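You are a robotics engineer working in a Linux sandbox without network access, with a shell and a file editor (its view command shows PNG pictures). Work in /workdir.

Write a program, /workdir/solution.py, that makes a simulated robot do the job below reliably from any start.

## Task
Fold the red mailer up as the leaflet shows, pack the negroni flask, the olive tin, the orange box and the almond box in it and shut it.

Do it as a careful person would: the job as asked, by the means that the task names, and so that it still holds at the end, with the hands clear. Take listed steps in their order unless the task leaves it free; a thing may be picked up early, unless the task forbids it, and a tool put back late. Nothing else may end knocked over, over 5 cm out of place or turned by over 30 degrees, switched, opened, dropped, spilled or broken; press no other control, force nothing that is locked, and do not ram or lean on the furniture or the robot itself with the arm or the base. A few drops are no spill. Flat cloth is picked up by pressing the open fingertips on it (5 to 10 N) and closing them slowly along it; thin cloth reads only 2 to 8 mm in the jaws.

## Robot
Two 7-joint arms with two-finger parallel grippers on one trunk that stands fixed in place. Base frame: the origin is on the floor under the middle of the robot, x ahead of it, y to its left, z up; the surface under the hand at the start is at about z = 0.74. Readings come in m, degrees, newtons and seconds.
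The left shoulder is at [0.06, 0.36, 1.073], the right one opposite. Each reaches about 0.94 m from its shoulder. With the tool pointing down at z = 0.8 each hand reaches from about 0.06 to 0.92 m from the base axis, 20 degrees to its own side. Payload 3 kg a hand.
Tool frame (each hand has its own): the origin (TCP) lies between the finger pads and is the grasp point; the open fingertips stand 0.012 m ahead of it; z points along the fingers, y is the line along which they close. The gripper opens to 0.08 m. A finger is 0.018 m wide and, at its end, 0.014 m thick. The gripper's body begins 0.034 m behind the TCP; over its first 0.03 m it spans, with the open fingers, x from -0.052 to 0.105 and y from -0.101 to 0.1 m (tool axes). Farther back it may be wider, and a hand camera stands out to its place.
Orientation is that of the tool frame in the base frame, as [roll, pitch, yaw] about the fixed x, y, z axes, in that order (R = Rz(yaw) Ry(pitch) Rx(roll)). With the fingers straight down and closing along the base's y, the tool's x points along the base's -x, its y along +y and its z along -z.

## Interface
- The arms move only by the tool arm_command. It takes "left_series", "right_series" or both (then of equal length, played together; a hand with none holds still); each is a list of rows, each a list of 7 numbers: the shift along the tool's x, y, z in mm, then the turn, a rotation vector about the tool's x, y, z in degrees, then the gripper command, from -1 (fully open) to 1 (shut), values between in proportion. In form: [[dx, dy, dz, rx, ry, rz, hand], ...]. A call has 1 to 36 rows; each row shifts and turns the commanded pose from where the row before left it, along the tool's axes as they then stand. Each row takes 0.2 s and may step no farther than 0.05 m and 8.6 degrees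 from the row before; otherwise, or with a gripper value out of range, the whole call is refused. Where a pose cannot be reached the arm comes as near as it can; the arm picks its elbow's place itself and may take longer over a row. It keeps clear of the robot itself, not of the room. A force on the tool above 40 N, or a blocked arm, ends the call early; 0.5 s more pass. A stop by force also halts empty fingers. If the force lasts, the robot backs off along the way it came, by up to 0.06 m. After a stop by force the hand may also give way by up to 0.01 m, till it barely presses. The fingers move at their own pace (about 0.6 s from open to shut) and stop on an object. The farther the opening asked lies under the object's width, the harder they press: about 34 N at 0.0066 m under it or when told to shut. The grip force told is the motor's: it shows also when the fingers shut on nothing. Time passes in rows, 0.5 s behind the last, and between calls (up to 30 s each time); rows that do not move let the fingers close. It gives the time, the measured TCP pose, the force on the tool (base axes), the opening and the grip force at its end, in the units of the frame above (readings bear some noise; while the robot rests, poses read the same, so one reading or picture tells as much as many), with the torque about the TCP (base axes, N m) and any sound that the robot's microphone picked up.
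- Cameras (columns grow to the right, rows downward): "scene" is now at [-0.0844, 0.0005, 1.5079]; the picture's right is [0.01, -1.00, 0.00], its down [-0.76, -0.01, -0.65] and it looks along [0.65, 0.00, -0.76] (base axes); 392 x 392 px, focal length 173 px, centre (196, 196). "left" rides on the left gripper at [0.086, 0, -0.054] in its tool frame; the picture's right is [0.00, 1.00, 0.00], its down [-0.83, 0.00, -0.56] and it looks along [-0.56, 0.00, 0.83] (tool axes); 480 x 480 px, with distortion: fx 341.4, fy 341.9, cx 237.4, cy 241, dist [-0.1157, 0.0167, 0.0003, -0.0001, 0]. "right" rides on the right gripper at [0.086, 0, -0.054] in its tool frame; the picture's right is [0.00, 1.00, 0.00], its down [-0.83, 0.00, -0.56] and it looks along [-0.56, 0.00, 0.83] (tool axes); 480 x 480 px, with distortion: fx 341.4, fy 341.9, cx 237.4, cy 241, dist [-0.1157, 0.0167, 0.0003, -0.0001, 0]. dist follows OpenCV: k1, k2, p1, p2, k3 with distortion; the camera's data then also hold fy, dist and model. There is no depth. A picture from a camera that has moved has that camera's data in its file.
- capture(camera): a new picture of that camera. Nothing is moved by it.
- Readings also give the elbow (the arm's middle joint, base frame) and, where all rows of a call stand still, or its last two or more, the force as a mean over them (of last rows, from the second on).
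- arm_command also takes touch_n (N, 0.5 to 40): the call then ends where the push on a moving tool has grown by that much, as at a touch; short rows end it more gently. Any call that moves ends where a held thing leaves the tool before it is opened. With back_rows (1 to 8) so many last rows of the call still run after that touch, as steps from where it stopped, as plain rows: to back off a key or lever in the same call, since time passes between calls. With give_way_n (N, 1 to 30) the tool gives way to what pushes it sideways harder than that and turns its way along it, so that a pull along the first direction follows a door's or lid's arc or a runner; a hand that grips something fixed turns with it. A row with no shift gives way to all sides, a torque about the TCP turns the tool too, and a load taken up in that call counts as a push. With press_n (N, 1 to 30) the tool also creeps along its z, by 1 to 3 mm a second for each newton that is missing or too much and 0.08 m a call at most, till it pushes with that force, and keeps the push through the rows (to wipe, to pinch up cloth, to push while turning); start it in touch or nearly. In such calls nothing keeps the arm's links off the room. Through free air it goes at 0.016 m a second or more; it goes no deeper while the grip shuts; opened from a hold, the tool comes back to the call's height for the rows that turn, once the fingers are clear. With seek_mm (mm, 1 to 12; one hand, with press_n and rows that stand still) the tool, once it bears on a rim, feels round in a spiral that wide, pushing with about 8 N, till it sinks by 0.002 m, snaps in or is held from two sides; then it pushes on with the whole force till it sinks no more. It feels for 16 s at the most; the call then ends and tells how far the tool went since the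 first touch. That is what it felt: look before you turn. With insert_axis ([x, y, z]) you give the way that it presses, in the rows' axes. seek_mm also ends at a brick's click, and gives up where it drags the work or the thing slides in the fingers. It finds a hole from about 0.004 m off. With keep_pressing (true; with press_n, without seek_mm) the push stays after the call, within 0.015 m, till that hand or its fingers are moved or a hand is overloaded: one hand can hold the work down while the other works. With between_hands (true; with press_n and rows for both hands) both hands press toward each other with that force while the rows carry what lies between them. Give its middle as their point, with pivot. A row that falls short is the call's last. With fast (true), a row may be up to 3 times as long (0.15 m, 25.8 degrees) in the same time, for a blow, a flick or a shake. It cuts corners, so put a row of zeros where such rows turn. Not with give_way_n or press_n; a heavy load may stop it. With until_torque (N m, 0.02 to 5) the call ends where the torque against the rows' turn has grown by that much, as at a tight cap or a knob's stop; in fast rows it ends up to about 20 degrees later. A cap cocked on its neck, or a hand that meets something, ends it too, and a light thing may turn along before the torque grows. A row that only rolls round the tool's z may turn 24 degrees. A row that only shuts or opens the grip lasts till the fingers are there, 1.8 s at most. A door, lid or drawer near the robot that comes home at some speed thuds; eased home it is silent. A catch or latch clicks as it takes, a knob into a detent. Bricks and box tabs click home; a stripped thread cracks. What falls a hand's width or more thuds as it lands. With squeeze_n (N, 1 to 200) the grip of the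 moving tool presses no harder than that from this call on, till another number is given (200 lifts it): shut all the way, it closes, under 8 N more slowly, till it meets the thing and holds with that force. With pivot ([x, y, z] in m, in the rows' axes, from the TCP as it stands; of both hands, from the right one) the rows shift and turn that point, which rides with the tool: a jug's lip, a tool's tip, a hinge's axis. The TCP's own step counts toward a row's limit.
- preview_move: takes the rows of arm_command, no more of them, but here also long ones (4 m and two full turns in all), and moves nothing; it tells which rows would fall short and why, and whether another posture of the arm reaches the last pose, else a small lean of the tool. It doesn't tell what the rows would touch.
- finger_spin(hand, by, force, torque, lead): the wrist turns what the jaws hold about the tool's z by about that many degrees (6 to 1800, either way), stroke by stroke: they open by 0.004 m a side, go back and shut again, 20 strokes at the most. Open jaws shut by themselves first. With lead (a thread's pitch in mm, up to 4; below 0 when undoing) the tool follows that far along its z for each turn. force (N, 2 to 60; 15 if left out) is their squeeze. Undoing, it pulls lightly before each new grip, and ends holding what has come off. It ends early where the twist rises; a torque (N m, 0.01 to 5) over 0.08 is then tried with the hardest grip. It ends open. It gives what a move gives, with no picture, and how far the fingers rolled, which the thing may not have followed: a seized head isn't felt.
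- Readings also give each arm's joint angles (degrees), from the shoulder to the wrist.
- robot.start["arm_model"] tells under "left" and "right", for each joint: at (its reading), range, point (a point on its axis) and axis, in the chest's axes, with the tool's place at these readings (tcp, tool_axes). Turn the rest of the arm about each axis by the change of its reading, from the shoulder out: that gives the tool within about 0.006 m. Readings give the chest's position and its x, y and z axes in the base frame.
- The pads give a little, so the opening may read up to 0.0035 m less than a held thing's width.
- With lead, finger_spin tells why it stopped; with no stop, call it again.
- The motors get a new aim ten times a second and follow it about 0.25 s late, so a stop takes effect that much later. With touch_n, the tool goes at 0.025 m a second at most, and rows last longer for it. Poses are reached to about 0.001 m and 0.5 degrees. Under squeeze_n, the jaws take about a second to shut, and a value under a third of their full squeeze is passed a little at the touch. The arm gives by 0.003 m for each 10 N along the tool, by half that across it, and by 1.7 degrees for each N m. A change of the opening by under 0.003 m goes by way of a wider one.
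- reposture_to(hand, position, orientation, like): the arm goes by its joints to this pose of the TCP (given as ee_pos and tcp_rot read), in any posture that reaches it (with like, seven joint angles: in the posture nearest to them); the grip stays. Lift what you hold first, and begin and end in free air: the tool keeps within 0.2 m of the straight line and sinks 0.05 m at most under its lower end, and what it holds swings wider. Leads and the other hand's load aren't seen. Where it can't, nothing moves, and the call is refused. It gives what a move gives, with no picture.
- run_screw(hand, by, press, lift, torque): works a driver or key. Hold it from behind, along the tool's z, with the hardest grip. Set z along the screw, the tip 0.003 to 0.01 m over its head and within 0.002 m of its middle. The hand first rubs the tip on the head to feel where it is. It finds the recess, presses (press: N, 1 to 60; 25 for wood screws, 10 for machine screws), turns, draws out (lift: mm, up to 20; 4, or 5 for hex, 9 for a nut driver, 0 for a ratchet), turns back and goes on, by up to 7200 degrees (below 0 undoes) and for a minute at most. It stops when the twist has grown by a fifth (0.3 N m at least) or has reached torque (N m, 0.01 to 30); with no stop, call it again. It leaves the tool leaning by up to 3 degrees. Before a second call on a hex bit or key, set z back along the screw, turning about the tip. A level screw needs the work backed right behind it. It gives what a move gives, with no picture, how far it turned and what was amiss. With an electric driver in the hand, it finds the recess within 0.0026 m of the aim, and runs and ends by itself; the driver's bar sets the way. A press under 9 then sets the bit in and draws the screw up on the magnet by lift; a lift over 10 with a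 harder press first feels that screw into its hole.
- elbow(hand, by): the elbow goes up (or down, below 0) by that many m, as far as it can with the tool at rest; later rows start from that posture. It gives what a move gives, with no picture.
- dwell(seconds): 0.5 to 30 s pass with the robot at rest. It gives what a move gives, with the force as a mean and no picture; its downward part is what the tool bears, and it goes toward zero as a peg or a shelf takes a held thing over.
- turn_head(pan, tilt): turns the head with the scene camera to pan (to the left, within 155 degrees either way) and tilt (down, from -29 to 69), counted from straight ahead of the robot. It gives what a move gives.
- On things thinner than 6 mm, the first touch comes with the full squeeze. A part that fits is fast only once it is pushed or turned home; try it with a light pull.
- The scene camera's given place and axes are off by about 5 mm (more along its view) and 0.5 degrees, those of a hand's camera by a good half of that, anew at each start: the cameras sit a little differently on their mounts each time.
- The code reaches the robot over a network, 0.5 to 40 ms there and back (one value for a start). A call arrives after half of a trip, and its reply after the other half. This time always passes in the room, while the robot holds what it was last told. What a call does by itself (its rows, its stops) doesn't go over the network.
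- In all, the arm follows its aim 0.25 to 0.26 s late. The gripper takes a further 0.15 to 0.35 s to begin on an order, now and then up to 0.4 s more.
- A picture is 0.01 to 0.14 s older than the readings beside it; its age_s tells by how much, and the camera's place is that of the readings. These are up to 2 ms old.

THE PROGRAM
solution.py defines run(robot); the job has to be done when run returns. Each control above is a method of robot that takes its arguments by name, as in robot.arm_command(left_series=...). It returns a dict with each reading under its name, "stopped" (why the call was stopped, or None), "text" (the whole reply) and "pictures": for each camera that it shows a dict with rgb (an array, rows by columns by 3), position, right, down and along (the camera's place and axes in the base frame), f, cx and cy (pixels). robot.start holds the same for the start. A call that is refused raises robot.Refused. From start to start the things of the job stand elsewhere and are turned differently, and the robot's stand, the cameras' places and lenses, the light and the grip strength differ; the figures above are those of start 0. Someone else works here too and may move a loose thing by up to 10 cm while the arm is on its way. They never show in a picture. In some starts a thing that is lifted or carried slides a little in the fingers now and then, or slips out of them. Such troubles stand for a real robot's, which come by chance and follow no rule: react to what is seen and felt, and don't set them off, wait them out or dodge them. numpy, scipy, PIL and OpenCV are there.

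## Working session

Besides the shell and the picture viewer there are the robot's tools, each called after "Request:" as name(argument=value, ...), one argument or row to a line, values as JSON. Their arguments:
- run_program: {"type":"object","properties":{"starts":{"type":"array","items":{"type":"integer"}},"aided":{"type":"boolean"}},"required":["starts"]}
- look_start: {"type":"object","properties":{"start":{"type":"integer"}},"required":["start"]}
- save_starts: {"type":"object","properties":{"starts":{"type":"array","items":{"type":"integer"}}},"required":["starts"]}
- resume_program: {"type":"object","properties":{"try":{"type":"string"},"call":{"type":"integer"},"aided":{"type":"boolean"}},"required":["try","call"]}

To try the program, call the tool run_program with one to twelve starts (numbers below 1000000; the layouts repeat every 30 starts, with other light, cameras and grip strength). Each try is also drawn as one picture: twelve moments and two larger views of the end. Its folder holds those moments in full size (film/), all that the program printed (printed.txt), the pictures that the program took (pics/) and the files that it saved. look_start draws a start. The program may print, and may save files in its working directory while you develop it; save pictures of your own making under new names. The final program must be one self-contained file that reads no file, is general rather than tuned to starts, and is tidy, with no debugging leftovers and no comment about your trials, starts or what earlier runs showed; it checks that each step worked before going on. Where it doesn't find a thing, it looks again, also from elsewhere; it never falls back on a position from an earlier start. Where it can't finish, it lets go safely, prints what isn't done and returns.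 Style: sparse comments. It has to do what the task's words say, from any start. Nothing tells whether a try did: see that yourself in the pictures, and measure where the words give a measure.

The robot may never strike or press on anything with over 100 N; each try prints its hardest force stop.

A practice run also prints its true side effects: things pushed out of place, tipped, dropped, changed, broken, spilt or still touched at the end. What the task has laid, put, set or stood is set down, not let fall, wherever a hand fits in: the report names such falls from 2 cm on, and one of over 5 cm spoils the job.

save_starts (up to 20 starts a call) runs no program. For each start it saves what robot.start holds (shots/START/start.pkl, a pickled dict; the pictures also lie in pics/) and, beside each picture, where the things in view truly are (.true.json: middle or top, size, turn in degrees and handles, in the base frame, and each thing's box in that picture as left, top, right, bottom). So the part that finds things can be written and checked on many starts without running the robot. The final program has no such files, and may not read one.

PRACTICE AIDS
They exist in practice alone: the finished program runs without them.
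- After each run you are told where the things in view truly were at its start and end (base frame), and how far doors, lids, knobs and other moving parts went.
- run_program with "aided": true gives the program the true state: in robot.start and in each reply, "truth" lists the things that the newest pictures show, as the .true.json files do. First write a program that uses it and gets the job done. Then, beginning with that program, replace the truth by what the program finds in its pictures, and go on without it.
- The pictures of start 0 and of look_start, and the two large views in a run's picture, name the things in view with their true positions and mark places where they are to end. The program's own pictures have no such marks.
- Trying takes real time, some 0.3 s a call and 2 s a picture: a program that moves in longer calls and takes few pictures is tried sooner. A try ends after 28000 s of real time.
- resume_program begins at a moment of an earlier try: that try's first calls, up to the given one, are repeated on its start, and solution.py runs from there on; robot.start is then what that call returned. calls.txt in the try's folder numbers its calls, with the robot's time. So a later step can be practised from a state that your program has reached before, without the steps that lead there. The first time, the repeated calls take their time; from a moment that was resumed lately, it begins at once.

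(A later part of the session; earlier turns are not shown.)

```bash
cd /workdir && cat src/c_vision.py
```

```text
# ---------------------------------------------------------------- vision

# yellow and pink, as they look inside the mailer
TINTS_INSIDE = {"card": (0.45, 0.7), "negroni flask": (0.15, 0.12), "olive tin": (0.45, -0.42),
                "orange box": (1.55, -0.3), "almond box": (-0.55, 0.05)}


class View:
    """A hand camera's picture, with its colours taken relative to the table's."""

    def __init__(self, hand, picture, opening, white=None):
        self.hand = hand
        self.position = np.array(picture["position"]) * 1000 - [0, 0, TABLE_Z]
        self.axes = np.array([picture[k] for k in ("right", "down", "along")])
        self.focal = np.array([picture["f"], picture.get("fy", picture["f"])])
        self.middle = np.array([picture["cx"], picture["cy"]])
        self.dist = np.array(picture.get("dist", np.zeros(5)), float)
        self.mount = np.zeros(6)
        rgb = cv2.GaussianBlur(np.asarray(picture["rgb"], np.float32), (0, 0), 0.9)
        self.white = table_colour(rgb) if white is None else white
        self.rgb = rgb / self.white
        self.light = np.log(self.rgb.mean(2) + 6)
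        r, g, b = np.log(self.rgb + 5).transpose(2, 0, 1)
        warm, cool = r - g, b - g
        red = np.clip(0.6 * warm + np.minimum(cool + 0.1, 0), 0, 0.45)
        # Closing bridges the card's tan cut edges.
        self.red = cv2.morphologyEx(red, cv2.MORPH_CLOSE, cv2.getStructuringElement(cv2.MORPH_ELLIPSE, (7, 7)))
        self.yellow, self.pink = 0.5 * warm - 0.85 * cool, 0.85 * warm + 0.5 * cool
        rows, columns = np.mgrid[:rgb.shape[0], :rgb.shape[1]]
        below = rows - self.middle[1] - 0.25 * self.focal[1]
        beside = np.abs(columns - self.middle[0]) - 58 - 1.7 * opening
        self.clear = np.float32((below < 0) | (beside > 0.68 * below))

    def camera(self, mount=None):
        mount = self.mount if mount is None else mount
        return self.position + mount[:3] @ self.axes, turning(mount[3:]) @ self.axes

    def project(self, points, mount=None):
        position, axes = self.camera(mount)
        p = (points - position) @ axes.T
        q = np.clip(p[..., :2] / np.maximum(p[..., 2:], 1), -1.6, 1.6)
        k1, k2, p1, p2, k3 = self.dist
        r2 = (q * q).sum(-1, keepdims=True)
        skew = r2 * [p2, p1] + 2 * q * (q @ [p2, p1])[..., None]
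        return (q * (1 + r2 * (k1 + r2 * (k2 + r2 * k3))) + skew) * self.focal + self.middle

    def on_plane(self, pixels, z):
        q = ((pixels - self.middle) / self.focal).reshape(-1, 1, 2)
        q = cv2.undistortPoints(q, np.eye(3), self.dist)[:, 0]
        position, axes = self.camera()
        rays = np.c_[q, np.ones(len(q))] @ axes
        return position + rays * (z - position[2]) / np.minimum(rays[:, 2:], -1e-3)

    def coloured(self, name):
        """About 1 at the rim of that thing. Shade tints the table yellow, glare the orange box pink."""
        yellow, pink = self.yellow, self.pink
        return {"negroni flask": np.maximum(pink / 0.25, yellow / 0.42),
                "olive tin": np.minimum(-pink / 0.17, 2 - np.abs(yellow - 0.1) / 0.5),
                "orange box": np.minimum(np.maximum(yellow / 0.42, pink / 0.13), 2 - pink / 0.6),
                "almond box": -yellow / 0.3}[name]

    def name_by_colour(self, points):
        yellow, pink = (sample(image, self.project(points)) for image in (self.yellow, self.pink))
        if np.percentile(pink, 95) > 0.19:
            return "negroni flask"
        if np.median(yellow) < -0.2:
            return "almond box"
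        return "orange box" if np.median(pink + 0.55 * yellow) > 0 else "olive tin"


def table_colour(rgb):
    pixels = rgb[::4, ::4].reshape(-1, 3)
    pixels = pixels[(pixels[:, 1] > np.percentile(pixels[:, 1], 60)) & (pixels.max(1) < 250)]
    return np.median(pixels / pixels[:, 1:2], 0).astype(np.float32)


def sample(image, pixels):
    flat = np.float32(pixels).reshape(-1, pixels.shape[-2], 2)
    values = cv2.remap(np.float32(image), flat, None, cv2.INTER_LINEAR)
    return values.reshape(pixels.shape[:-1])


def ground(xs, ys, z=0.0):
    return np.stack(np.broadcast_arrays(xs[:, None], ys[None], z), -1)


def silhouette(view, solids):
    """Points round the solids' outline as (corner, corner, share), with outward normals."""
    cover = np.zeros(view.light.shape, np.uint8)
    marks, normals, first = [], [], 0
    for solid in solids:
        corners = view.project(solid)
        hull = cv2.convexHull(np.float32(corners), returnPoints=False)[:, 0]
        cv2.fillPoly(cover, [np.int32(corners[hull] * 16)], 1, shift=4)
        for i, j in zip(hull, np.roll(hull, -1)):
            along = corners[j] - corners[i]
            n = int(np.linalg.norm(along) / 6)
            marks += [(first + i, first + j, (k + 0.5) / n) for k in range(n)]
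            normals += [np.array([along[1], -along[0]]) / np.linalg.norm(along) for _ in range(n)]
        first += len(solid)
    marks, normals = np.reshape(marks, (-1, 3)), np.reshape(normals, (-1, 2))
    if not len(marks):
        return marks, normals
    pixels = view.project(marked(np.vstack(solids), marks))
    around = pixels[:, None] + normals[:, None] * np.array([-6, 3.5, 7])[:, None]
    keep = (sample(cover, around)[:, 1:].max(1) < 0.5) & (sample(view.clear, around).min(1) > 0.9)
    return marks[keep], normals[keep]


def marked(corners, marks):
    share = marks[:, 2:]
    return corners[marks[:, 0].astype(int)] * (1 - share) + corners[marks[:, 1].astype(int)] * share


def edge_offsets(view, pixels, normals, reach):
    """How far along each normal the red ends, and whether it does at all."""
    steps = np.arange(-reach - 3, reach + 3.1, 0.5)
    line = pixels[:, None] + normals[:, None] * steps[:, None]
    profile = sample(view.red, line)
    drop = profile[:, :-12] - profile[:, 12:]
    fine = np.maximum(profile[:, 4:-8] - profile[:, 8:-4], 0)
    offsets = steps[6:-6]
    usable = (drop > 0.15) & (profile[:, 12:] < 0.2) & (sample(view.clear, line)[:, 12:] > 0.9)
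    score = fine * usable * (1 - 0.5 * np.abs(offsets) / reach)
    weight = fine ** 2 * (np.abs(offsets - offsets[score.argmax(1)][:, None]) < 1.6)
    return weight @ offsets / (weight.sum(1) + 1e-9), score.max(1) > 0.03


def fit_mailer(views, pose, folds, loose=(), calibrate=False, reaches=(16, 9, 5, 3)):
    """Moves the mailer's shape onto its outline in the pictures.

    Returns the pose, the folds with the loose ones measured, and the share of the outline
    that the pictures bear out. With calibrate, the views also learn their cameras' mounts.
    """
    prior = np.array([*pose, *(folds.get(name, 0) for name in loose)], float)
    spread = np.array([30, 30, 10] + [8] * len(loose))
    n = len(prior)
    if calibrate:
        prior = np.r_[prior, np.zeros(12)]
        spread = np.r_[spread, np.tile([3, 3, 5, 0.3, 0.3, 0.3], 2)]

    def angles(values):
        return {**folds, **dict(zip(loose, values[3:n]))}

    def mount(view, values):
        return values[n:].reshape(2, 6)[HANDS.index(view.hand)] if calibrate else view.mount

    def misses(values):
        corners = np.vstack(mailer_solids(values[:3], angles(values)))
        return np.concatenate([[]] + [
            ((view.project(marked(corners, marks), mount(view, values)) - seen) * normals).sum(1)
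            for view, marks, normals, seen in edges])

    def cost(values, scale):
        miss = misses(values)
        softened = np.sign(miss) * scale * np.sqrt(np.log1p((miss / scale) ** 2))
        return np.r_[softened, 1.5 * (values - prior) / spread]

    values = prior.copy()
    for reach in reaches:
        edges, expected = [], 0
        solids = mailer_solids(values[:3], angles(values))
        for view in views:
            marks, normals = silhouette(view, solids)
            if len(marks):
                pixels = view.project(marked(np.vstack(solids), marks))
                offsets, found = edge_offsets(view, pixels, normals, reach)
                seen = pixels + normals * offsets[:, None]
                edges.append((view, marks[found], normals[found], seen[found]))
                expected += len(marks)
        values = least_squares(cost, values, args=(reach / 3,), x_scale=spread, max_nfev=8).x
        for view in views:
            view.mount = mount(view, values)
    return values[:3], angles(values), (np.abs(misses(values)) < 2).sum() / max(expected, 40)


def search_blank(views, cell=4.0, half=66):
    """The best match of the flat blank in the views, taken as seen from above."""
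    xs, ys = np.arange(50, 1150, cell), np.arange(-800, 800, cell)
    votes = counts = 0
    for view in views:
        pixels = view.project(ground(xs, ys, CARD))
        seen = sample(view.clear, pixels)
        votes = votes + seen * (2 * sample(view.red > 0.24, pixels) - 1)
        counts = counts + seen
    red = np.float32(votes / np.maximum(counts, 1))
    best = (-np.inf, ROOM)
    for yaw in range(-180, 180, 4):
        stencil = np.zeros((2 * half + 1, 2 * half + 1), np.float32)
        for *_, outline in PANELS.values():
            corners = (np.array(outline) - MIDDLE[:2]) @ rz(yaw)[:2, :2].T / cell + half
            cv2.fillPoly(stencil, [np.int32(corners[:, ::-1] * 16)], 1, shift=4)
        stencil = 1.5 * stencil - 0.5 * cv2.dilate(stencil, np.ones((7, 7)))
        _, score, _, (j, i) = cv2.minMaxLoc(cv2.matchTemplate(red, stencil, cv2.TM_CCORR))
        if score > best[0]:
            best = score, (*to_room((xs[i + half], ys[j + half], yaw), -MIDDLE)[:2], yaw)
    return best[1]


def find_table(views):
    """The pose of the table's front edge at y = 0, and the table's span along that edge."""
    xs, ys = np.arange(200, 620, 1.0), np.arange(-480, 481, 6.0)
    points = []
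    for view in views:
        pixels = view.project(ground(xs, ys))
        light = sample(view.light, pixels)
        usable = (sample(view.clear, pixels) > 0.99) & (sample(view.red > 0.24, pixels) < 0.01)
        rise = (light[6:] - light[:-6]) * (usable[6:] & usable[:-6])
        rise = cv2.blur(rise, (1, 5))
        points += [(xs[i + 3], y) for y, i, top in zip(ys, rise.argmax(0), rise.max(0)) if top > 0.15]
    if len(points) < 30:
        return None
    x, y = np.array(points).T
    lines = [(at, slope) for slope in np.arange(-0.3, 0.3, 0.004) for at in (x - slope * y)[::4]]
    at, slope = max(lines, key=lambda line: (np.abs(x - line[0] - line[1] * y) < 4).sum())
    on = np.abs(x - at - slope * y) < 5
    if on.sum() < 30:
        return None
    slope, at = np.polyfit(y[on], x[on], 1)
    edge = (at, 0.0, -np.degrees(np.arctan(slope)))
    span = []
    for sign in (-1, 1):
        across = sign * np.arange(380, 760, 3.0)
        drops, counts = 0, 0
        for view in views:
            pixels = view.project(to_room(edge, ground(np.arange(20, 420, 5.0), across)))
            light, seen = sample(view.light, pixels), sample(view.clear, pixels) > 0.99
            seen = seen[:, 4:] & seen[:, :-4]
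            drops = drops + (seen & (light[:, :-4] - light[:, 4:] > 0.15)).sum(0)
            counts = counts + seen.sum(0)
        ends = (counts < 20) | (drops > 0.6 * counts)
        span.append(across[2 + (ends.argmax() if ends.any() else len(ends) - 1)])
    return edge, span


def blobs(view, name, hidden):
    """Outlines of patches of the thing's colour, each with the share of its rim that is blurred."""
    colour = np.float32(view.coloured(name))
    contrast = [cv2.morphologyEx(np.float32(image), cv2.MORPH_GRADIENT, np.ones((5, 5)))
                for image in (colour / 0.45, view.light / 0.3)]
    shown = view.clear.copy()
    for solid in hidden:
        hull = cv2.convexHull(np.int32(view.project(solid)))
        cv2.fillPoly(shown, [hull], 0)
        cv2.polylines(shown, [hull], True, 0, 5)
    inside = cv2.erode(view.clear, np.ones((5, 5)), borderValue=0)
    for level in (0.45, 0.7, 1, 1.35, 1.7):
        mask = cv2.morphologyEx(np.uint8(colour * shown > level), cv2.MORPH_CLOSE, np.ones((5, 5)))
        for contour in cv2.findContours(mask, cv2.RETR_EXTERNAL, cv2.CHAIN_APPROX_NONE)[0]:
            rim = np.float32(contour[:, 0])
            if cv2.contourArea(cv2.convexHull(rim)) > 250 and sample(inside, rim).mean() > 0.93:
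                yield rim, mask, (sample(np.maximum(*contrast), rim) < 1).mean()


def find_thing(views, name, hidden, floor=0):
    """The pose of the thing where it lies flat outside the hidden solids, or None."""
    corners = thing_corners(name) + [0, 0, floor]
    length, width, height = THINGS[name]
    level = floor + height / 2
    label = prism(rectangle(-20, 4, -8, 8), floor + height, floor + height)
    top = ground(np.arange(-26, 27, 4), np.arange(-16, 17, 4), floor + height)
    ways = np.array([(cosd(a), sind(a)) for a in range(0, 360, 10)]).T
    best = (3.2, None)
    for view in views:
        for rim, mask, blurred in blobs(view, name, hidden):
            seen = view.on_plane(rim, level)[:, :2]
            middle, sides, yaw = cv2.minAreaRect(np.float32(seen))
            if not (-25 < max(sides) - length < 30 and -10 < min(sides) - width < 30):
                continue
            extents = (seen @ ways).max(0)

            def misses(values):
                outline = view.on_plane(view.project(to_room(values, corners)), level)
                return np.r_[(outline[:, :2] @ ways).max(0) + values[3] - extents, 2 * values[3]]

            for turn in range(0, 360 if name == "negroni flask" else 180, 90):
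                result = least_squares(misses, [*middle, yaw + turn, 0], diff_step=1e-4, max_nfev=12)
                miss = np.sqrt(np.mean(result.fun ** 2)) + 6 * blurred
                if name == "negroni flask":
                    miss += 2 * (sample(mask, view.project(to_room(result.x, label))).mean() > 0.8)
                if miss < best[0] and view.name_by_colour(to_room(result.x, top)) == name:
                    best = miss, result.x[:3]
    return best[1]


def seen_packed(view, mailer, name):
    """Whether enough of the thing's colour shows on the floor of the open mailer."""
    pixels = view.project(to_room(mailer, ground(np.arange(-84, 85, 2), np.arange(-46, 53, 2), 30)))
    tints = np.stack([sample(view.yellow, pixels), sample(view.pink, pixels)], -1)
    nearest = np.linalg.norm(tints[..., None, :] - list(TINTS_INSIDE.values()), axis=-1).argmin(-1)
    return 4 * (nearest == list(TINTS_INSIDE).index(name)).sum() > 600
```

```bash
cd /workdir && cat src/d_arms.py; cat dev/hook.py; cat dev/b
```

```text
# ---------------------------------------------------------------- arms

TIP = 12.0
REACH = 775
DOWN = np.diag([-1.0, 1.0, -1.0])
UP = np.array([0.0, 0.0, 1.0])
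OTHER = {"left": "right", "right": "left"}


def shoulder(hand):
    return np.array([60.0, -360.0 * SIDE[hand], 0.0])


def stretch(hand, station):
    """The wrist's distance from the shoulder."""
    place, R, _ = station
    return np.linalg.norm(place - 210 * R[:, 2] - shoulder(hand) - 333 * UP)


def tool(azimuth, lean=0, toward=None):
    """Fingers down and the camera out toward azimuth; the hand then leans that or another way."""
    toward = azimuth if toward is None else toward
    return rz(toward) @ ry(lean) @ rz(-toward) @ rz(azimuth + 180) @ DOWN


def at(x, y, z, orientation=None, opening=None):
    return np.array([x, y, z], float), orientation, opening


def jaws(opening):
    return None, None, opening


PAUSE = [jaws(None)] * 2


def lean_and_azimuth(hand, R):
    """Splits an orientation so that blending two of them keeps the wrist within its range."""
    axis = np.array([R[1, 2], -R[0, 2], 0])
    sine = np.linalg.norm(axis)
    lean = axis * np.degrees(np.arctan2(sine, -R[2, 2])) / max(sine, 1e-9)
    x = turning(-lean) @ R[:, 0]
    middle = 100 if hand == "left" else 260
    return np.array([*lean[:2], wrap(np.degrees(np.arctan2(x[1], x[0])) - middle) + middle])


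def row_between(start, end):
    (p0, R0, _), (p1, R1, opening) = start, end
    shift = R0.T @ (p1 - TIP * R1[:, 2] - p0 + TIP * R0[:, 2])
    turn = np.degrees(Rotation.from_matrix(R0.T @ R1).as_rotvec())
    return [float(v) for v in (*shift, *turn, np.clip(1 - opening / 40, -1, 1))]


def rows_along(start, path):
    return [row_between(a, b) for a, b in zip([start] + path, path)]


class Arms:
    """Moves the hands through stations (place, orientation, opening), given in self.frame."""

    def __init__(self, robot):
        self.robot, self.state, self.frame = robot, robot.start, ROOM
        self.aims = {hand: (*self.measured(hand), 80) for hand in HANDS}

    def measured(self, hand):
        R = Rotation.from_euler("xyz", self.state[hand + "_tcp_rot"], degrees=True).as_matrix()
        return np.array(self.state[hand + "_ee_pos"]) * 1000 - TABLE_Z * UP + TIP * R[:, 2], R

    def aim(self, hand):
        place, R, _ = self.aims[hand]
        return to_local(self.frame, place), rz(-self.frame[2]) @ R

    def place(self, hand):
        return to_local(self.frame, self.measured(hand)[0])

    def force(self, hand):
        return rz(-self.frame[2]) @ self.state[hand + "_contact_force"]

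    def opening(self, hand):
        return self.state[hand + "_grip_width"] * 1000

    def clicked(self):
        return any(line.startswith("heard") and "click" in line
                   for line in self.state["text"].splitlines())

    def unloaded(self, hand):
        """The measured pose, less how far the arm gives under its load."""
        place, R = self.measured(hand)
        return place - R @ ([0.15, 0.15, 0.3] * (R.T @ self.state[hand + "_contact_force"])), R

    def renew_aim(self, hand, loaded=True):
        self.aims[hand] = (*(self.unloaded(hand) if loaded else self.measured(hand)), self.aims[hand][2])

    def in_room(self, hand, way):
        place, R, opening = self.aims[hand]
        stations = []
        for new_place, new_R, new_opening in way:
            place = place if new_place is None else to_room(self.frame, new_place)
            R = R if new_R is None else rz(self.frame[2]) @ new_R
            opening = opening if new_opening is None else new_opening
            stations.append((place, R, opening))
        return stations

    def path(self, hand, stations, step, turn):
        path, start = [], self.aims[hand]
        for end in stations:
            a, b = lean_and_azimuth(hand, start[1]), lean_and_azimuth(hand, end[1])
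            fewest = max(np.linalg.norm(end[0] - start[0]) / step, np.linalg.norm(b - a) / turn)
            for n in itertools.count(max(1, int(np.ceil(fewest - 1e-3)))):
                blend = [(start[0] + (end[0] - start[0]) * t, a + (b - a) * t)
                         for t in np.arange(1, n + 1) / n]
                piece = [(p, turning([c[0], c[1], 0]) @ tool(c[2]), end[2]) for p, c in blend]
                sizes = np.linalg.norm(np.array(rows_along(start, piece))[:, :6].reshape(n, 2, 3), axis=2)
                if (sizes < [49.5, 8.5]).all():
                    break
            path += piece
            start = end
        return path

    def move(self, left=(), right=(), step=40, turn=8, carrying=False, **options):
        """Returns False where it ends early: at a touch, or when what it carries is lost."""
        ways = {hand: self.in_room(hand, way) for hand, way in zip(HANDS, (left, right)) if len(way)}
        moving = list(ways)
        while ways:
            paths = {hand: self.path(hand, way, step, turn) for hand, way in ways.items()}
            length = max(map(len, paths.values()))
            paths = {hand: path + path[-1:] * (length - len(path)) for hand, path in paths.items()}
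            done = min(length, 36)
            series = {hand + "_series": rows_along(self.aims[hand], path[:done])
                      for hand, path in paths.items()}
            self.state = self.robot.arm_command(**series, **options)
            self.aims.update({hand: path[done - 1] for hand, path in paths.items()})
            stopped = self.state["stopped"]
            if stopped:
                touched, lost = "as much as was asked" in stopped, "left the tool" in stopped
                for hand in paths if touched or lost else HANDS:
                    self.renew_aim(hand)
                if touched or (lost and carrying):
                    return False
                if not lost:
                    raise Failed(stopped)
                done = min(int(re.search(r"\d+", stopped)[0]), length - 1)
            ways = {hand: path[done:] for hand, path in paths.items() if path[done:]}
        for hand in moving:
            if "press_n" in options:
                self.renew_aim(hand)
            elif np.linalg.norm(self.unloaded(hand)[0] - self.aims[hand][0]) > 15:
                self.renew_aim(hand)
                raise Failed(f"the {hand} hand fell short of its aim")
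            elif (np.linalg.norm(self.force(hand)) < 1.6
                  and np.linalg.norm(self.state[hand + "_moment"]) < 0.08):
                self.renew_aim(hand, loaded=False)
        return True

    def go(self, hand, *way, **options):
        return self.move(**{hand: way}, **options)

    def shift(self, hand, x, y, z, **options):
        return self.go(hand, at(*(self.aim(hand)[0] + [x, y, z])), **options)

    def reposture(self, hand, station):
        """Goes there by the joints, into a posture with the elbow up and the wrist straight."""
        place, R, _ = self.in_room(hand, [station])[0]
        tcp = place - TIP * R[:, 2] + TABLE_Z * UP
        swing = -np.degrees(np.arctan2(*(tcp - shoulder(hand))[1::-1]))
        roll = np.clip(wrap(lean_and_azimuth(hand, R)[2] + swing - 135) - 45, -209, 119)
        self.state = self.robot.reposture_to(
            hand=hand, position=(tcp / 1000).tolist(),
            orientation=Rotation.from_matrix(R).as_euler("xyz", degrees=True).tolist(),
            like=[float(v) for v in (swing, 30, 0, 125, 0, 40, roll)])
        self.renew_aim(hand, loaded=False)
        if self.state["stopped"]:
            raise Failed(self.state["stopped"])

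    def bear_down(self, hand, force, most):
        """Lowers the hand, by most mm at the most, till it presses with that force."""
        while most > 0 and self.force(hand)[2] < force - 1:
            sink = np.clip((force - self.force(hand)[2]) / 3.2, 0.5, min(3, max(most, 0.5)))
            self.go(hand, at(*(self.aim(hand)[0] - sink * UP)), jaws(None))
            most -= sink

    def wait(self, seconds):
        self.state = self.robot.dwell(seconds=seconds)




# ======== DEV HOOK
import pickle, sys, time
np.set_printoptions(suppress=True, linewidth=250)
_H=dict(n=0,saves={},job=None,truth=None,t0=time.time())
def _log(*a):
    with open('trace.txt','a') as f: f.write(re.sub(r'\[ ','[',re.sub(r' +',' ',' '.join(str(x) for x in a)))+'\n')
def _T():
    return {t['name'].replace('red mailer ',''):t for t in _H['truth'] or []}
def _where():
    f=sys._getframe(); out=[]
    while f:
        if isinstance(f.f_locals.get('self'),Job) and f.f_code.co_name[0] not in '_<': out.append(f'{f.f_code.co_name}:{f.f_lineno}')
        f=f.f_back
    return '<'.join(out[:2]) if out and out[0].split(':')[0] in ('hold_flat','ease_off','rise','set_down','bring') else out[0] if out else '-'
class _Robot:
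    def __init__(s,r): s.r=r; s.start=r.start; s.Refused=r.Refused; _H['truth']=r.start.get('truth')
    def __getattr__(s,name):
        def call(**k):
            q=getattr(s.r,name)(**k); _H['n']+=1; _H['truth']=q.get('truth') or _H['truth']; job=_H['job']
            if name in ('capture','preview_move'): return q
            A=job.arms; old=A.state; A.state=q; T=_T(); m=T.get('red mailer'); ab=lambda n:''.join(w[0] for w in n.split())
            hs=[h for h in HANDS if h+'_series' in k or k.get('hand')==h or np.linalg.norm(A.force(h))>3]
            t=' '.join(f"{h[0].upper()}{np.round(A.place(h)).astype(int)}F{np.round(A.force(h)).astype(int)}w{A.opening(h):.0f}" for h in hs)
            b=f"box{np.round(to_local(A.frame,np.array(m['centre'])*1000-[0,0,741])).astype(int)}{wrap(m['yaw']-A.frame[2]):+.0f}t{m['tilt']}" if m else ''
            a=' '.join(f"{ab(n)}={t['now']:.0f}" for n,t in sorted(T.items()) if 'now' in t and abs(t['now']-_H.setdefault('ang',{}).get(n,0))>2.5 and not _H['ang'].update({n:t['now']}))
            for n_ in THINGS:
                if n_ in T:
                    c=np.array(T[n_]['centre'])*1000-[0,0,740]
                    for h in hs:
                        p_,R_=A.measured(h)
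                        if np.linalg.norm(c-p_)<40 and A.opening(h)<60: a+=f" {n_[:3]}{np.round((c-p_)@R_).astype(int)}t{T[n_]['tilt']}"
            if _where().startswith('seatX') and all(hs[-1 if 'right_series' in k else 0]+n in T for n in (' outer wall',' wall top',' inner wall')):
                h=hs[-1 if 'right_series' in k else 0]; o,tp,i=[T[h+n]['now'] for n in (' outer wall',' wall top',' inner wall')]
                tab=np.array([98.3,1.5,0])+59.2*heading(o)+6.5*heading(o+tp)+60*heading(o+tp+i)
                a+=f" <{o} {tp} {i} tab {tab[0]:.2f} {tab[1]:.2f} w{A.opening(h):.2f} g{q[h+'_grasp_force']:.0f} fw{T.get('front wall',{}).get('now')} bw{T.get('back wall',{}).get('now')}>"
            _log(_H['n'],_where(),t,b,a,*[l for l in q['text'].split('\n') if l.startswith('heard') or 'short' in l],('STOP '+q['stopped'][:90]) if q['stopped'] and 'as much' not in q['stopped'] else '')
            with open('joints.txt','a') as f: f.write(f"{_H['n']} {q['clock']:.0f}s {np.round(q['left_joint angles']).astype(int)} {np.round(q['right_joint angles']).astype(int)}\n")
            A.state=old; return q
        return call
_vinit=View.__init__
def _vi(s,hand,picture,opening,white=None):
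    _vinit(s,hand,picture,opening,white); s.opening=opening; s.key=[float(x) for x in picture['position']]
View.__init__=_vi
def _ev(kind,views,**k):
    with open('events.pkl','ab') as f: pickle.dump(dict(kind=kind,n=_H['n'],views=[(v.hand,v.key,v.opening,v.white,v.mount.copy()) for v in views],truth=_T(),**k),f)
_fit=fit_mailer
def _err(pose):
    m=_T().get('red mailer')
    return f"err{np.round(to_local(pose,np.array(m['centre'])*1000-[0,0,741])[:2],1)}{wrap(m['yaw']-pose[2]):+.1f}" if m else np.round(pose,1)
def fit_mailer(views,pose,folds,loose=(),**k):
    r=_fit(views,pose,folds,loose,**k)
    if _H.get('qs') is not None: _H['qs'].append(round(100*r[2])); return r
    _log('  FIT',_H['n'],f'q={r[2]:.2f}',_err(r[0]),np.round(np.r_[views[0].mount,views[-1].mount],1) if k.get('calibrate') else '')
    _ev('fit',views,pose=pose,folds=dict(folds),loose=loose,r=r,k=k)
    return r
_loc=Job.locate
def _locate(self,views,fold,*loose):
    _H['qs']=[]; _ev('loc',views,pose=self.mailer,folds=dict(self.folds),fold=fold,loose=loose); n=len(FOLDS[fold][1]) if fold else 1
    try: _loc(self,views,fold,*loose)
    finally:
        names=[*loose,*(FOLDS[fold][1][0] if fold else [])]; ab=lambda n:''.join(w[0] for w in n.split())
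        _log('  LOC',_H['n'],fold,_H['qs'][-n:],f"n={len(_H['qs'])//n}",_err(self.mailer),' '.join(f"{ab(k)}={self.folds.get(k,0):.0f}" for k in names)); _H['qs']=None
Job.locate=_locate
_find=find_thing
def find_thing(views,name,*a):
    r=_find(views,name,*a); t=_T().get(name); _ev('find',views,name=name,a=a,r=r)
    _log('  FIND',_H['n'],name,None if r is None else np.round(r),f"true {np.round(np.array(t['centre'])*1000-[0,0,740])} {t['yaw']} t{t['tilt']}" if t else ''); return r
def _save(job,i):
    _H['saves'][i]=dict(n=_H['n'],job={k:v for k,v in job.__dict__.items() if k not in('robot','arms')},aims=job.arms.aims,frame=job.arms.frame)
    pickle.dump(_H['saves'],open('state.pkl','wb'))
def run(robot):
    robot=_Robot(robot); job=_H['job']=Job(robot); first=0
    if RESUME:
        first,s=pickle.loads(bytes.fromhex(RESUME)); job.__dict__.update(s['job']); job.arms.aims=s['aims']; job.arms.frame=s['frame']; _H['n']=s['n']
    _lg=Job.let_go
    def lg(self):
        _log('== LET GO',repr(sys.exc_info()[1])); robot.capture(camera='scene'); _lg(self)
    Job.let_go=lg
    for i,(name,step,fold) in list(enumerate(job.steps()))[first:LAST+1]:
        if SCENE and i>1: robot.capture(camera='scene')
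        _save(job,i); _log('== STEP',i,name,'call',_H['n'],f"real {time.time()-_H['t0']:.0f}s robot {job.arms.state['clock']:.0f}s")
        try: job.carry_out(step,fold)
        except (Failed,robot.Refused) as e:
            _log('== FAILED',e); print('FAILED',name,e); robot.capture(camera='scene'); job.look(); return
    _save(job,LAST+1); _log('== DONE call',_H['n'],f"real {time.time()-_H['t0']:.0f}s robot {job.arms.state['clock']:.0f}s")
#!/bin/bash
# b [last step] [run step]   builds the dev solution; "b final" builds the plain one
cd /workdir; cat src/[a-e]_*.py > solution.py
[ "$1" = final ] && exit
cat dev/hook.py >> solution.py
echo "LAST=${1:-99}; SCENE=${SCENE:-1}; RESUME=None" >> solution.py
if [ -n "$2" ]; then python3 -c "
import pickle,glob,sys
s=pickle.load(open(glob.glob('runs/$2*/state.pkl')[0],'rb'))[$3]; print('resume at call',s['n'],file=sys.stderr)
print('RESUME=%r'%pickle.dumps(($3,s)).hex())" >> solution.py; fi
[ -n "$EXP" ] && cat $EXP >> solution.py
python3 -c "exec(open('solution.py').read())"
```

```bash
cd /workdir && sed -n 1,420p src/e_job.py
```

```text
# ---------------------------------------------------------------- hand poses at the mailer
# m is 1 on the mailer's right side and -1 on its left.

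def mirrored(m, azimuth):
    return azimuth if m > 0 else 180 - azimuth


def heading(azimuth):
    return np.array([cosd(azimuth), sind(azimuth), 0.0])


def on_blank(spot, azimuth, cant, middle, turn, z):
    """A fingertip's corner on a spot, given from the blank's middle, which turns with it."""
    azimuth += turn
    return middle + rz(turn) @ spot - 5 * heading(azimuth) + z * UP, tool(azimuth, 12, azimuth + cant), 0


def behind_flap(crease, azimuth, angle, radius, lean):
    """The shut fingertips' corner on the outer face of a flap that opens toward azimuth."""
    out = heading(azimuth)
    corner = (np.array([*crease, 1.5]) + out * (radius * cosd(angle) + 1.5 * sind(angle))
              + UP * (radius * sind(angle) - 1.5 * cosd(angle)))
    return corner + 9 * (out * cosd(lean) - UP * sind(lean)), tool(azimuth, lean), 0


def under_tuck(angle, depth):
    """The tuck flap's edge rests that far up the side of the shut, slanting fingers."""
    y = 59 + 224 * cosd(angle) - depth * sind(55) + 9 * cosd(55)
    z = 224 * sind(angle) - depth * cosd(55) - 9 * sind(55)
    return at(-40, y, z, tool(90, 55), 0)


def from_side(m, x, y, z, lean, opening):
    """The hand reaches in from the side, camera uppermost, fingers closing along Y."""
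    return at(m * x, y, z, tool(mirrored(m, 180), lean, mirrored(m, 0)), opening)


def behind_side(m, angle, roll, radius, lean, azimuth):
    """A fingertip's edge on the inner wall, which is bent by roll against the outer wall."""
    top = np.array([98.3, 1.5]) + 59.2 * heading(angle)[:2]
    point = top + radius * heading(angle + roll)[:2] + 1.5 * heading(angle + roll - 90)[:2]
    half = 9 * abs(cosd(azimuth)) + 14 * abs(sind(azimuth))
    x, z = point + half * np.sign(180 - lean - angle - roll) * heading(-lean)[:2]
    return at(m * x, -10, z, tool(mirrored(m, azimuth), lean, mirrored(m, 0)), 0)


def astride_side(m, x, z, lean, opening):
    """The fingers close along X, with the edge of the inner one at x, z."""
    return at(m * (x + opening / 2 * cosd(lean)), -5, z - opening / 2 * sind(lean),
              tool(270, lean, mirrored(m, 0)), opening)


def lid_flap_grip(angle, opening):
    """How far out along an upright lid's flap, and at what Y, the hand bends it to angle."""
    y = 57.5 - 38 * sind(angle) + 1.5 * cosd(angle) + opening / 2
    return 38 * cosd(angle) + 1.5 * sind(angle), y + np.interp(angle, [70, 95], [14, 3])


def astride_tuck(angle):
    """One finger on the tuck flap and one above the lid, which is shut as far as angle."""
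    flap = angle + np.interp(angle, [0, 30, 55, 66, 78], [92, 98, 110, 110, 104])
    radius = np.interp(angle, [0, 15, 60, 78], [28, 33, 33, 20])
    y = 59 - 114.3 * sind(angle) - radius * sind(flap) + 1.5 * cosd(flap)
    z = 62.1 + 114.3 * cosd(angle) + radius * cosd(flap) + 1.5 * sind(flap)
    return at(58, y + 25 * cosd(10), z + 25 * sind(10), rx(10) @ tool(180, 12), 50)


def turned(grip, about, rotation, shift=(0, 0, 0)):
    place, R = grip
    return np.array(about) + rotation @ (place - about) + shift, rotation @ R, None


# ---------------------------------------------------------------- the job

# x, y, z, azimuth and lean of the left hand; the right one mirrors it
SURVEY = [(520, 300, 365, 180, 22), (690, 310, 300, 180, 15), (600, 200, 260, 70, 5)]
SECOND_SURVEY = [(470, 420, 300, 120, 15), (720, 440, 290, 170, 15), (540, 170, 330, 150, 15)]
PACKING = [("negroni flask", -33, 0), ("orange box", 33, 0), ("olive tin", -35, 19), ("almond box", 35, 18)]
PRESS_SPOTS = [(m * x, y, 0) for x, y in ((128, 0), (40, -88), (40, 175)) for m in (-1, 1)]
WORK_X = 595
CLEAR_Y = 400


class Job:
    def __init__(self, robot):
        self.robot, self.arms = robot, Arms(robot)
        self.white, self.mounts = {}, {hand: np.zeros(6) for hand in HANDS}
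        self.edge = self.span = self.mailer = None
        self.folds, self.things = {}, {}

    def steps(self):
        """What is done, how, and which fold it makes."""
        return [
            ("find the mailer and the things", self.survey, None),
            ("clear room for folding", self.clear_room, None),
            ("bring the blank to the table's edge", self.bring_to_edge, None),
            ("fold the front wall", self.fold_front, "front"),
            ("fold the back wall", self.fold_back, "back"),
            ("fold the right side", lambda: self.fold_side("right"), "right outer"),
            ("fold the left side", lambda: self.fold_side("left"), "left outer"),
            ("pack the four things", self.pack, None),
            ("fold the lid's tuck flap", self.fold_tuck, "tuck"),
            ("fold the lid's right wing", lambda: self.fold_wing("right"), "right wing"),
            ("fold the lid's left wing", lambda: self.fold_wing("left"), "left wing"),
            ("shut the lid", self.shut, "lid"),
        ]

    def made(self, fold):
        return fold is not None and self.folds.get(fold, 0) >= FOLDS[fold][0]

    def carry_out(self, action, fold):
        for goes_left in (2, 1, 0):
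            try:
                action()
                if fold and not self.made(fold):
                    raise Failed(f"the {fold} panel doesn't stay folded")
                return
            except (Failed, self.robot.Refused) as error:
                self.let_go()
                if not goes_left or self.mailer is None:
                    raise
                print(f"Looking again, since {error}.")
            self.take_stock(fold)
            if self.made(fold):
                return

    def let_go(self):
        arms = self.arms
        arms.frame = ROOM
        for hand in HANDS:
            try:
                arms.renew_aim(hand)
                if arms.aims[hand][2] == 0 and arms.opening(hand) > 1.2:
                    if any(self.holds(hand, name) for name in self.things):
                        self.set_down(hand, 8, arms.opening(hand) + 8)
                    arms.go(hand, jaws(min(80, arms.opening(hand) + 24)), *PAUSE)
                place, R = arms.aim(hand)
                arms.go(hand, at(*(place - 80 * R[:, 2])), step=10)
                self.rise(hand, 270)
            except (Failed, self.robot.Refused) as error:
                print(f"The {hand} hand could not back off: {error}")

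    def take_stock(self, fold):
        x, y, z, azimuth, lean = SURVEY[0]
        for hand, m in SIDE.items():
            self.arms.reposture(hand, at(x, -m * y, z, tool(azimuth, -lean)))
        self.locate(self.look_over_table(SURVEY[1::-1]), fold, *({"front", "back"} & set(self.folds) - {fold}))

    # -------- looking

    def look(self, *hands):
        views = []
        for hand in hands or HANDS:
            picture = self.robot.capture(camera=hand)["pictures"][hand]
            view = View(hand, picture, self.arms.opening(hand), self.white.get(hand))
            self.white[hand], view.mount = view.white, self.mounts[hand]
            views.append(view)
        return views

    def look_over_table(self, stations):
        self.arms.frame = ROOM
        views = []
        for x, y, z, azimuth, lean in stations:
            self.arms.move(left=[at(x, y, z, tool(azimuth, -lean), 0)],
                           right=[at(x, -y, z, tool(-azimuth, -lean), 0)], step=48)
            views += self.look()
        return views

    def find_blank(self, views, calibrate=False):
        pose, _, quality = fit_mailer(views, search_blank(views), {})
        if calibrate:
            pose, _, quality = fit_mailer(views, pose, {}, calibrate=True, reaches=(9, 6, 4, 3))
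        if quality < 0.6:
            return False
        self.mailer = pose
        self.mounts.update({view.hand: view.mount for view in views})
        return True

    def locate(self, views, fold, *loose):
        """Measures the mailer's pose, the state of the fold and the loose angles. Takes it as the arms' frame."""
        def fit(pose, state):
            return *fit_mailer(views, pose, {**self.folds, **state}, (*loose, *state)), state

        states, fits = FOLDS[fold][1] if fold else [{}], []
        for ring, turns in ((0, [0]), (22, [0]), (50, [-10, 10]), (90, [-10, 10])):
            fits += [fit(np.add(self.mailer, ring * heading(way) + turn * UP), state)
                     for way in range(0, 360, 60 if ring else 360) for turn in turns for state in states]
            rough = max(fits, key=lambda found: found[2])[0]
            pose, folds, quality, _ = max((fit(rough, state) for state in states), key=lambda found: found[2])
            if quality > 0.58:
                break
        if quality < 0.5:
            raise Failed("the mailer doesn't look as it should")
        self.arms.frame = self.mailer = pose
        self.folds = folds

    def note_things(self, views, names):
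        hidden = mailer_solids(self.mailer, self.folds)
        found = {name: find_thing(views, name, hidden) for name in names}
        self.things.update({name: pose for name, pose in found.items() if pose is not None})
        return [name for name in names if found[name] is None]

    def search_things(self, names):
        for station in SURVEY + SECOND_SURVEY:
            names = names and self.note_things(self.look_over_table([station]), names)
        if names:
            raise Failed("the " + " and the ".join(names) + " can't be found")

    def survey(self):
        views = []
        for stations in (SURVEY, SECOND_SURVEY):
            views += self.look_over_table(stations)
            table = find_table(views[:2] + views[6:8])
            if table and self.find_blank(views, calibrate=True):
                self.edge, self.span = table
                missing = self.note_things(views, THINGS)
                return self.search_things(missing)
        raise Failed("can't find the blank or the table's edge")

    # -------- handling the four things

    def rise(self, hand, z):
        self.arms.shift(hand, 0, 0, max(0, z - self.arms.aim(hand)[0][2]))

    def drag(self, hand, name, azimuth, distance, lean):
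        """Presses on the thing and draws it toward azimuth."""
        arms, way = self.arms, heading(azimuth)
        place = np.array([*self.things[name][:2], THINGS[name][2] + 9 * sind(lean)]) + 6 * way
        arms.go(hand, at(*(place + 100 * way + 90 * UP), tool(azimuth + 180, lean, azimuth), 0))
        arms.go(hand, at(*(place + 60 * way + 15 * UP)), at(*(place + 12 * UP)), step=25)
        arms.go(hand, at(*(place - 4 * UP)), step=3, touch_n=3)
        arms.bear_down(hand, 5, 3)
        arms.shift(hand, *(distance * way), step=8)
        arms.shift(hand, 0, 0, 90)
        self.things[name] = self.things[name] + distance * way

    def make_free(self, hand, name):
        """Drags a thing that lies out of reach or close to the mailer's walls. Tells if it did."""
        place = self.things[name] * [1, 1, 0]
        inward = shoulder(hand) - place
        x, y, _ = to_local(self.mailer, place)
        if self.made("front") and abs(x) < 235 and abs(y) < 200:
            self.drag(hand, name, -90 * SIDE[hand], 265 - abs(x), 58)
        elif np.linalg.norm(inward) > 785:
            self.drag(hand, name, np.degrees(np.arctan2(*inward[1::-1])), np.linalg.norm(inward) - 740, 28)
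        else:
            return False
        return True

    def pick(self, name):
        """Returns the hand that now holds the thing, a little above the table."""
        arms = self.arms
        for _ in range(8):
            arms.frame = ROOM
            x, y, yaw = self.things[name]
            hand = "left" if y > 0 else "right"
            self.rise(hand, 100)
            if self.make_free(hand, name):
                continue
            middle = 180 + 25 * SIDE[hand]
            arms.go(hand, at(x, y, 115, tool(wrap(yaw - middle, 90) + middle, 4), 72), step=48)
            if self.note_things(self.look(hand), [name]):
                self.search_things([name])
                if np.hypot(*(self.things[name][:2] - [x, y])) > 6:
                    continue
                arms.go(hand, at(x, y, 115, tool(wrap(yaw - middle, 90) + middle, 4), 72), step=48)
            elif np.hypot(*(self.things[name][:2] - [x, y])) > 25:
                continue
            x, y, yaw = self.things[name]
            azimuth = lean_and_azimuth(hand, arms.aim(hand)[1])[2]
            arms.go(hand, at(x, y, 36, tool(azimuth + wrap(yaw - azimuth, 90), 4)))
            if arms.go(hand, at(x, y, 9), step=5, touch_n=5):
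                arms.go(hand, jaws(0), squeeze_n=200)
                arms.go(hand, *PAUSE)
                if self.holds(hand, name) and self.bring(hand, name, at(x, y, 36), step=14):
                    return hand
            arms.go(hand, jaws(76), *PAUSE)
        raise Failed(f"can't get hold of the {name}")

    def bring(self, hand, name, *way, **options):
        return self.arms.go(hand, *way, carrying=True, **options) and self.holds(hand, name)

    def holds(self, hand, name):
        return -5 < self.arms.opening(hand) - THINGS[name][1] < 3

    def set_down(self, hand, z, opening):
        """Lowers what the hand holds till it bears, near height z, and lets go."""
        arms = self.arms
        x, y, _ = arms.aim(hand)[0]
        arms.go(hand, at(x, y, z), step=4, touch_n=3, carrying=True)
        arms.go(hand, jaws(opening), *PAUSE, *PAUSE)

    def in_the_way(self, name):
        ys = to_room(self.things[name], thing_corners(name))[:, 1]
        return ys.max() > -CLEAR_Y and ys.min() < CLEAR_Y

    def free_place(self, name):
        left = self.things[name][1] > 0
        y = min(455, self.span[1] - 35) if left else max(-455, self.span[0] + 35)
        taken = [to_room(pose, thing_corners(other)) for other, pose in self.things.items()
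                 if other != name] + mailer_solids(self.mailer, self.folds)
        hulls = [cv2.convexHull(np.float32(solid[:, :2])) for solid in taken]
        near = to_room(self.edge, (0, y, 0))[0]
        for x in sorted(np.arange(near + 75, 790, 10), key=lambda x: abs(x - 540)):
            if all(cv2.pointPolygonTest(hull, (x + dx, y), True) < -62 for hull in hulls for dx in (-15, 15)):
                return x, y
        raise Failed(f"there is no room to put the {name} aside")

    def put_aside(self, name):
        arms = self.arms
        hand = self.pick(name)
        x, y = self.free_place(name)
        if self.bring(hand, name, at(x, y, 36, tool(180, 4)), step=30):
            self.set_down(hand, 8, 70)
            self.things[name] = np.array([x, y, 0])
        else:
            self.things[name] = np.array([*arms.aim(hand)[0][:2], 0])
            arms.go(hand, jaws(76), *PAUSE)
        self.rise(hand, 115)
        if self.note_things(self.look(hand), [name]):
            self.search_things([name])

    def clear_room(self):
        for _ in range(10):
            blocking = [name for name in THINGS if self.in_the_way(name)]
            if not blocking:
                return
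            self.put_aside(max(blocking, key=lambda name: abs(self.things[name][1])))
        raise Failed("things keep lying in the way")

    # -------- the flat blank

    def look_at_blank(self, calibrate=False):
        arms = self.arms
        arms.frame = ROOM
        x, y, _ = to_room(self.mailer, MIDDLE)
        x, y = np.clip(x, 430, 640), np.clip(y, -110, 110)
        views = []
        for azimuth in (165, 15, 90) if calibrate else (90,):
            arms.move(left=[at(x + 50 * cosd(azimuth), y + 165, 215, tool(azimuth), 0)],
                      right=[at(x + 50 * cosd(azimuth), y - 165, 215, tool(-azimuth), 0)], step=48)
            views += self.look()
        if not (self.find_blank(views, calibrate) or self.find_blank(self.look_over_table(SURVEY))):
            raise Failed("can't find the blank")

    def plan_slide(self, via, goal, turn):
        """For each hand a spot on the blank and a way to lean, and how far the hands can turn it."""
        start, choices = to_room(self.mailer, MIDDLE), []
        for pair, share in itertools.product(itertools.permutations(PRESS_SPOTS, 2), (1, 0.6, 0.3)):
            spots = to_room(self.mailer, pair) - start
            if not 250 < np.linalg.norm(spots[0] - spots[1]) < 270:
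                continue
            skew = wrap(np.degrees(np.arctan2(*(spots[0] - spots[1])[1::-1])) - 90)
            stroke = share * (np.clip(skew + turn, -50, 50) - skew)
            grips, excess = {}, [0, abs(skew) - 55]
            for hand, spot in zip(HANDS, spots):
                for cant in (35, -35):
                    grips[hand] = spot, skew - 90 * SIDE[hand], cant * SIDE[hand]
                    poses = [on_blank(*grips[hand], *stop, 20) for stop in ((start, 0), (via, 0), (goal, stroke))]
                    farthest = max(stretch(hand, pose) for pose in poses)
                    if farthest < REACH - 30:
                        break
                excess += [farthest - REACH] + [25 - to_local(self.edge, pose[0])[0] for pose in poses]
            cost = abs(turn - stroke) + 0.1 * abs(skew) + 0.03 * np.linalg.norm(sum(spots)) + 20 * max(excess)
            choices.append((cost, grips, stroke))
        return min(choices, key=lambda choice: choice[0])[1:]

    def slide(self, via, goal, turn):
        """Both hands press on the blank, take its middle over via to goal and turn it meanwhile."""
        arms, start = self.arms, to_room(self.mailer, MIDDLE)
        grips, turn = self.plan_slide(via, goal, turn)

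        def both(*course):
            return {hand: [on_blank(*grips[hand], middle, turn * share, z) for middle, share, z in course]
                    for hand in HANDS}

        arms.move(**both((start, 0, 60), (start, 0, 14)))
        arms.move(**both((start, 0, 3)), step=2)
        try:
            arms.move(**both((via, 0, 3)), step=7)
            longest = max(np.linalg.norm(goal - via), 2.5 * abs(turn), 8)
            arms.move(**both(*[(via + (goal - via) * t, t, 3) for t in arc(0, longest, 6) / longest]))
            yaw = self.mailer[2] + turn
            self.mailer = np.array([*to_room((*goal[:2], yaw), -MIDDLE)[:2], yaw])
        except Failed as error:
            print(f"Sliding was cut short: {error}")
        arms.move(**{hand: [at(*arms.aim(hand)[0][:2], 40)] for hand in HANDS}, step=12)

    def bring_to_edge(self):
        yaw = self.edge[2] + 180
        hub = to_room(self.edge, (max(150, 530 - self.edge[0]), -25, 0))
        goal = to_room(self.edge, (max(47, 386 - self.edge[0]), min(-25, self.edge[0] - 455), 0))
        calibrated = False
        for _ in range(10):
            central = np.linalg.norm(to_room(self.mailer, MIDDLE) - hub) < 110
            self.look_at_blank(calibrate=central and not calibrated)
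            calibrated |= central
            middle, turn = to_room(self.mailer, MIDDLE), wrap(yaw - self.mailer[2])
            depth, across, _ = to_local(self.edge, middle) - to_local(self.edge, goal)
            if abs(turn) < 4 and abs(depth) < 9 and abs(across) < 25:
                return
            if abs(turn) < 25 and calibrated:
                self.slide(middle, goal + (goal - middle) * (0.1 + 3 / np.hypot(depth, across)), 1.2 * turn)
            else:
                self.slide(hub, hub, turn)
        raise Failed("the blank won't slide into place")

    # -------- front and back wall

    def hold_flat(self, hand, x, y, azimuth, lean, opening, force):
        arms, z = self.arms, CARD + 9 * sind(lean)
        arms.go(hand, at(x, y, z + 25, tool(azimuth, lean), opening), at(x, y, z + 6))
        arms.go(hand, at(x, y, z + 0.5), step=2.5)
        arms.go(hand, at(x, y, z - force / 4), step=1.6)
        arms.bear_down(hand, force, 3)

    def ease_off(self, hand, lift=25):
        place = self.arms.place(hand)
        self.arms.go(hand, at(*(place + 4 * UP)), step=4)
        self.arms.go(hand, at(*(place + lift * UP)))
```

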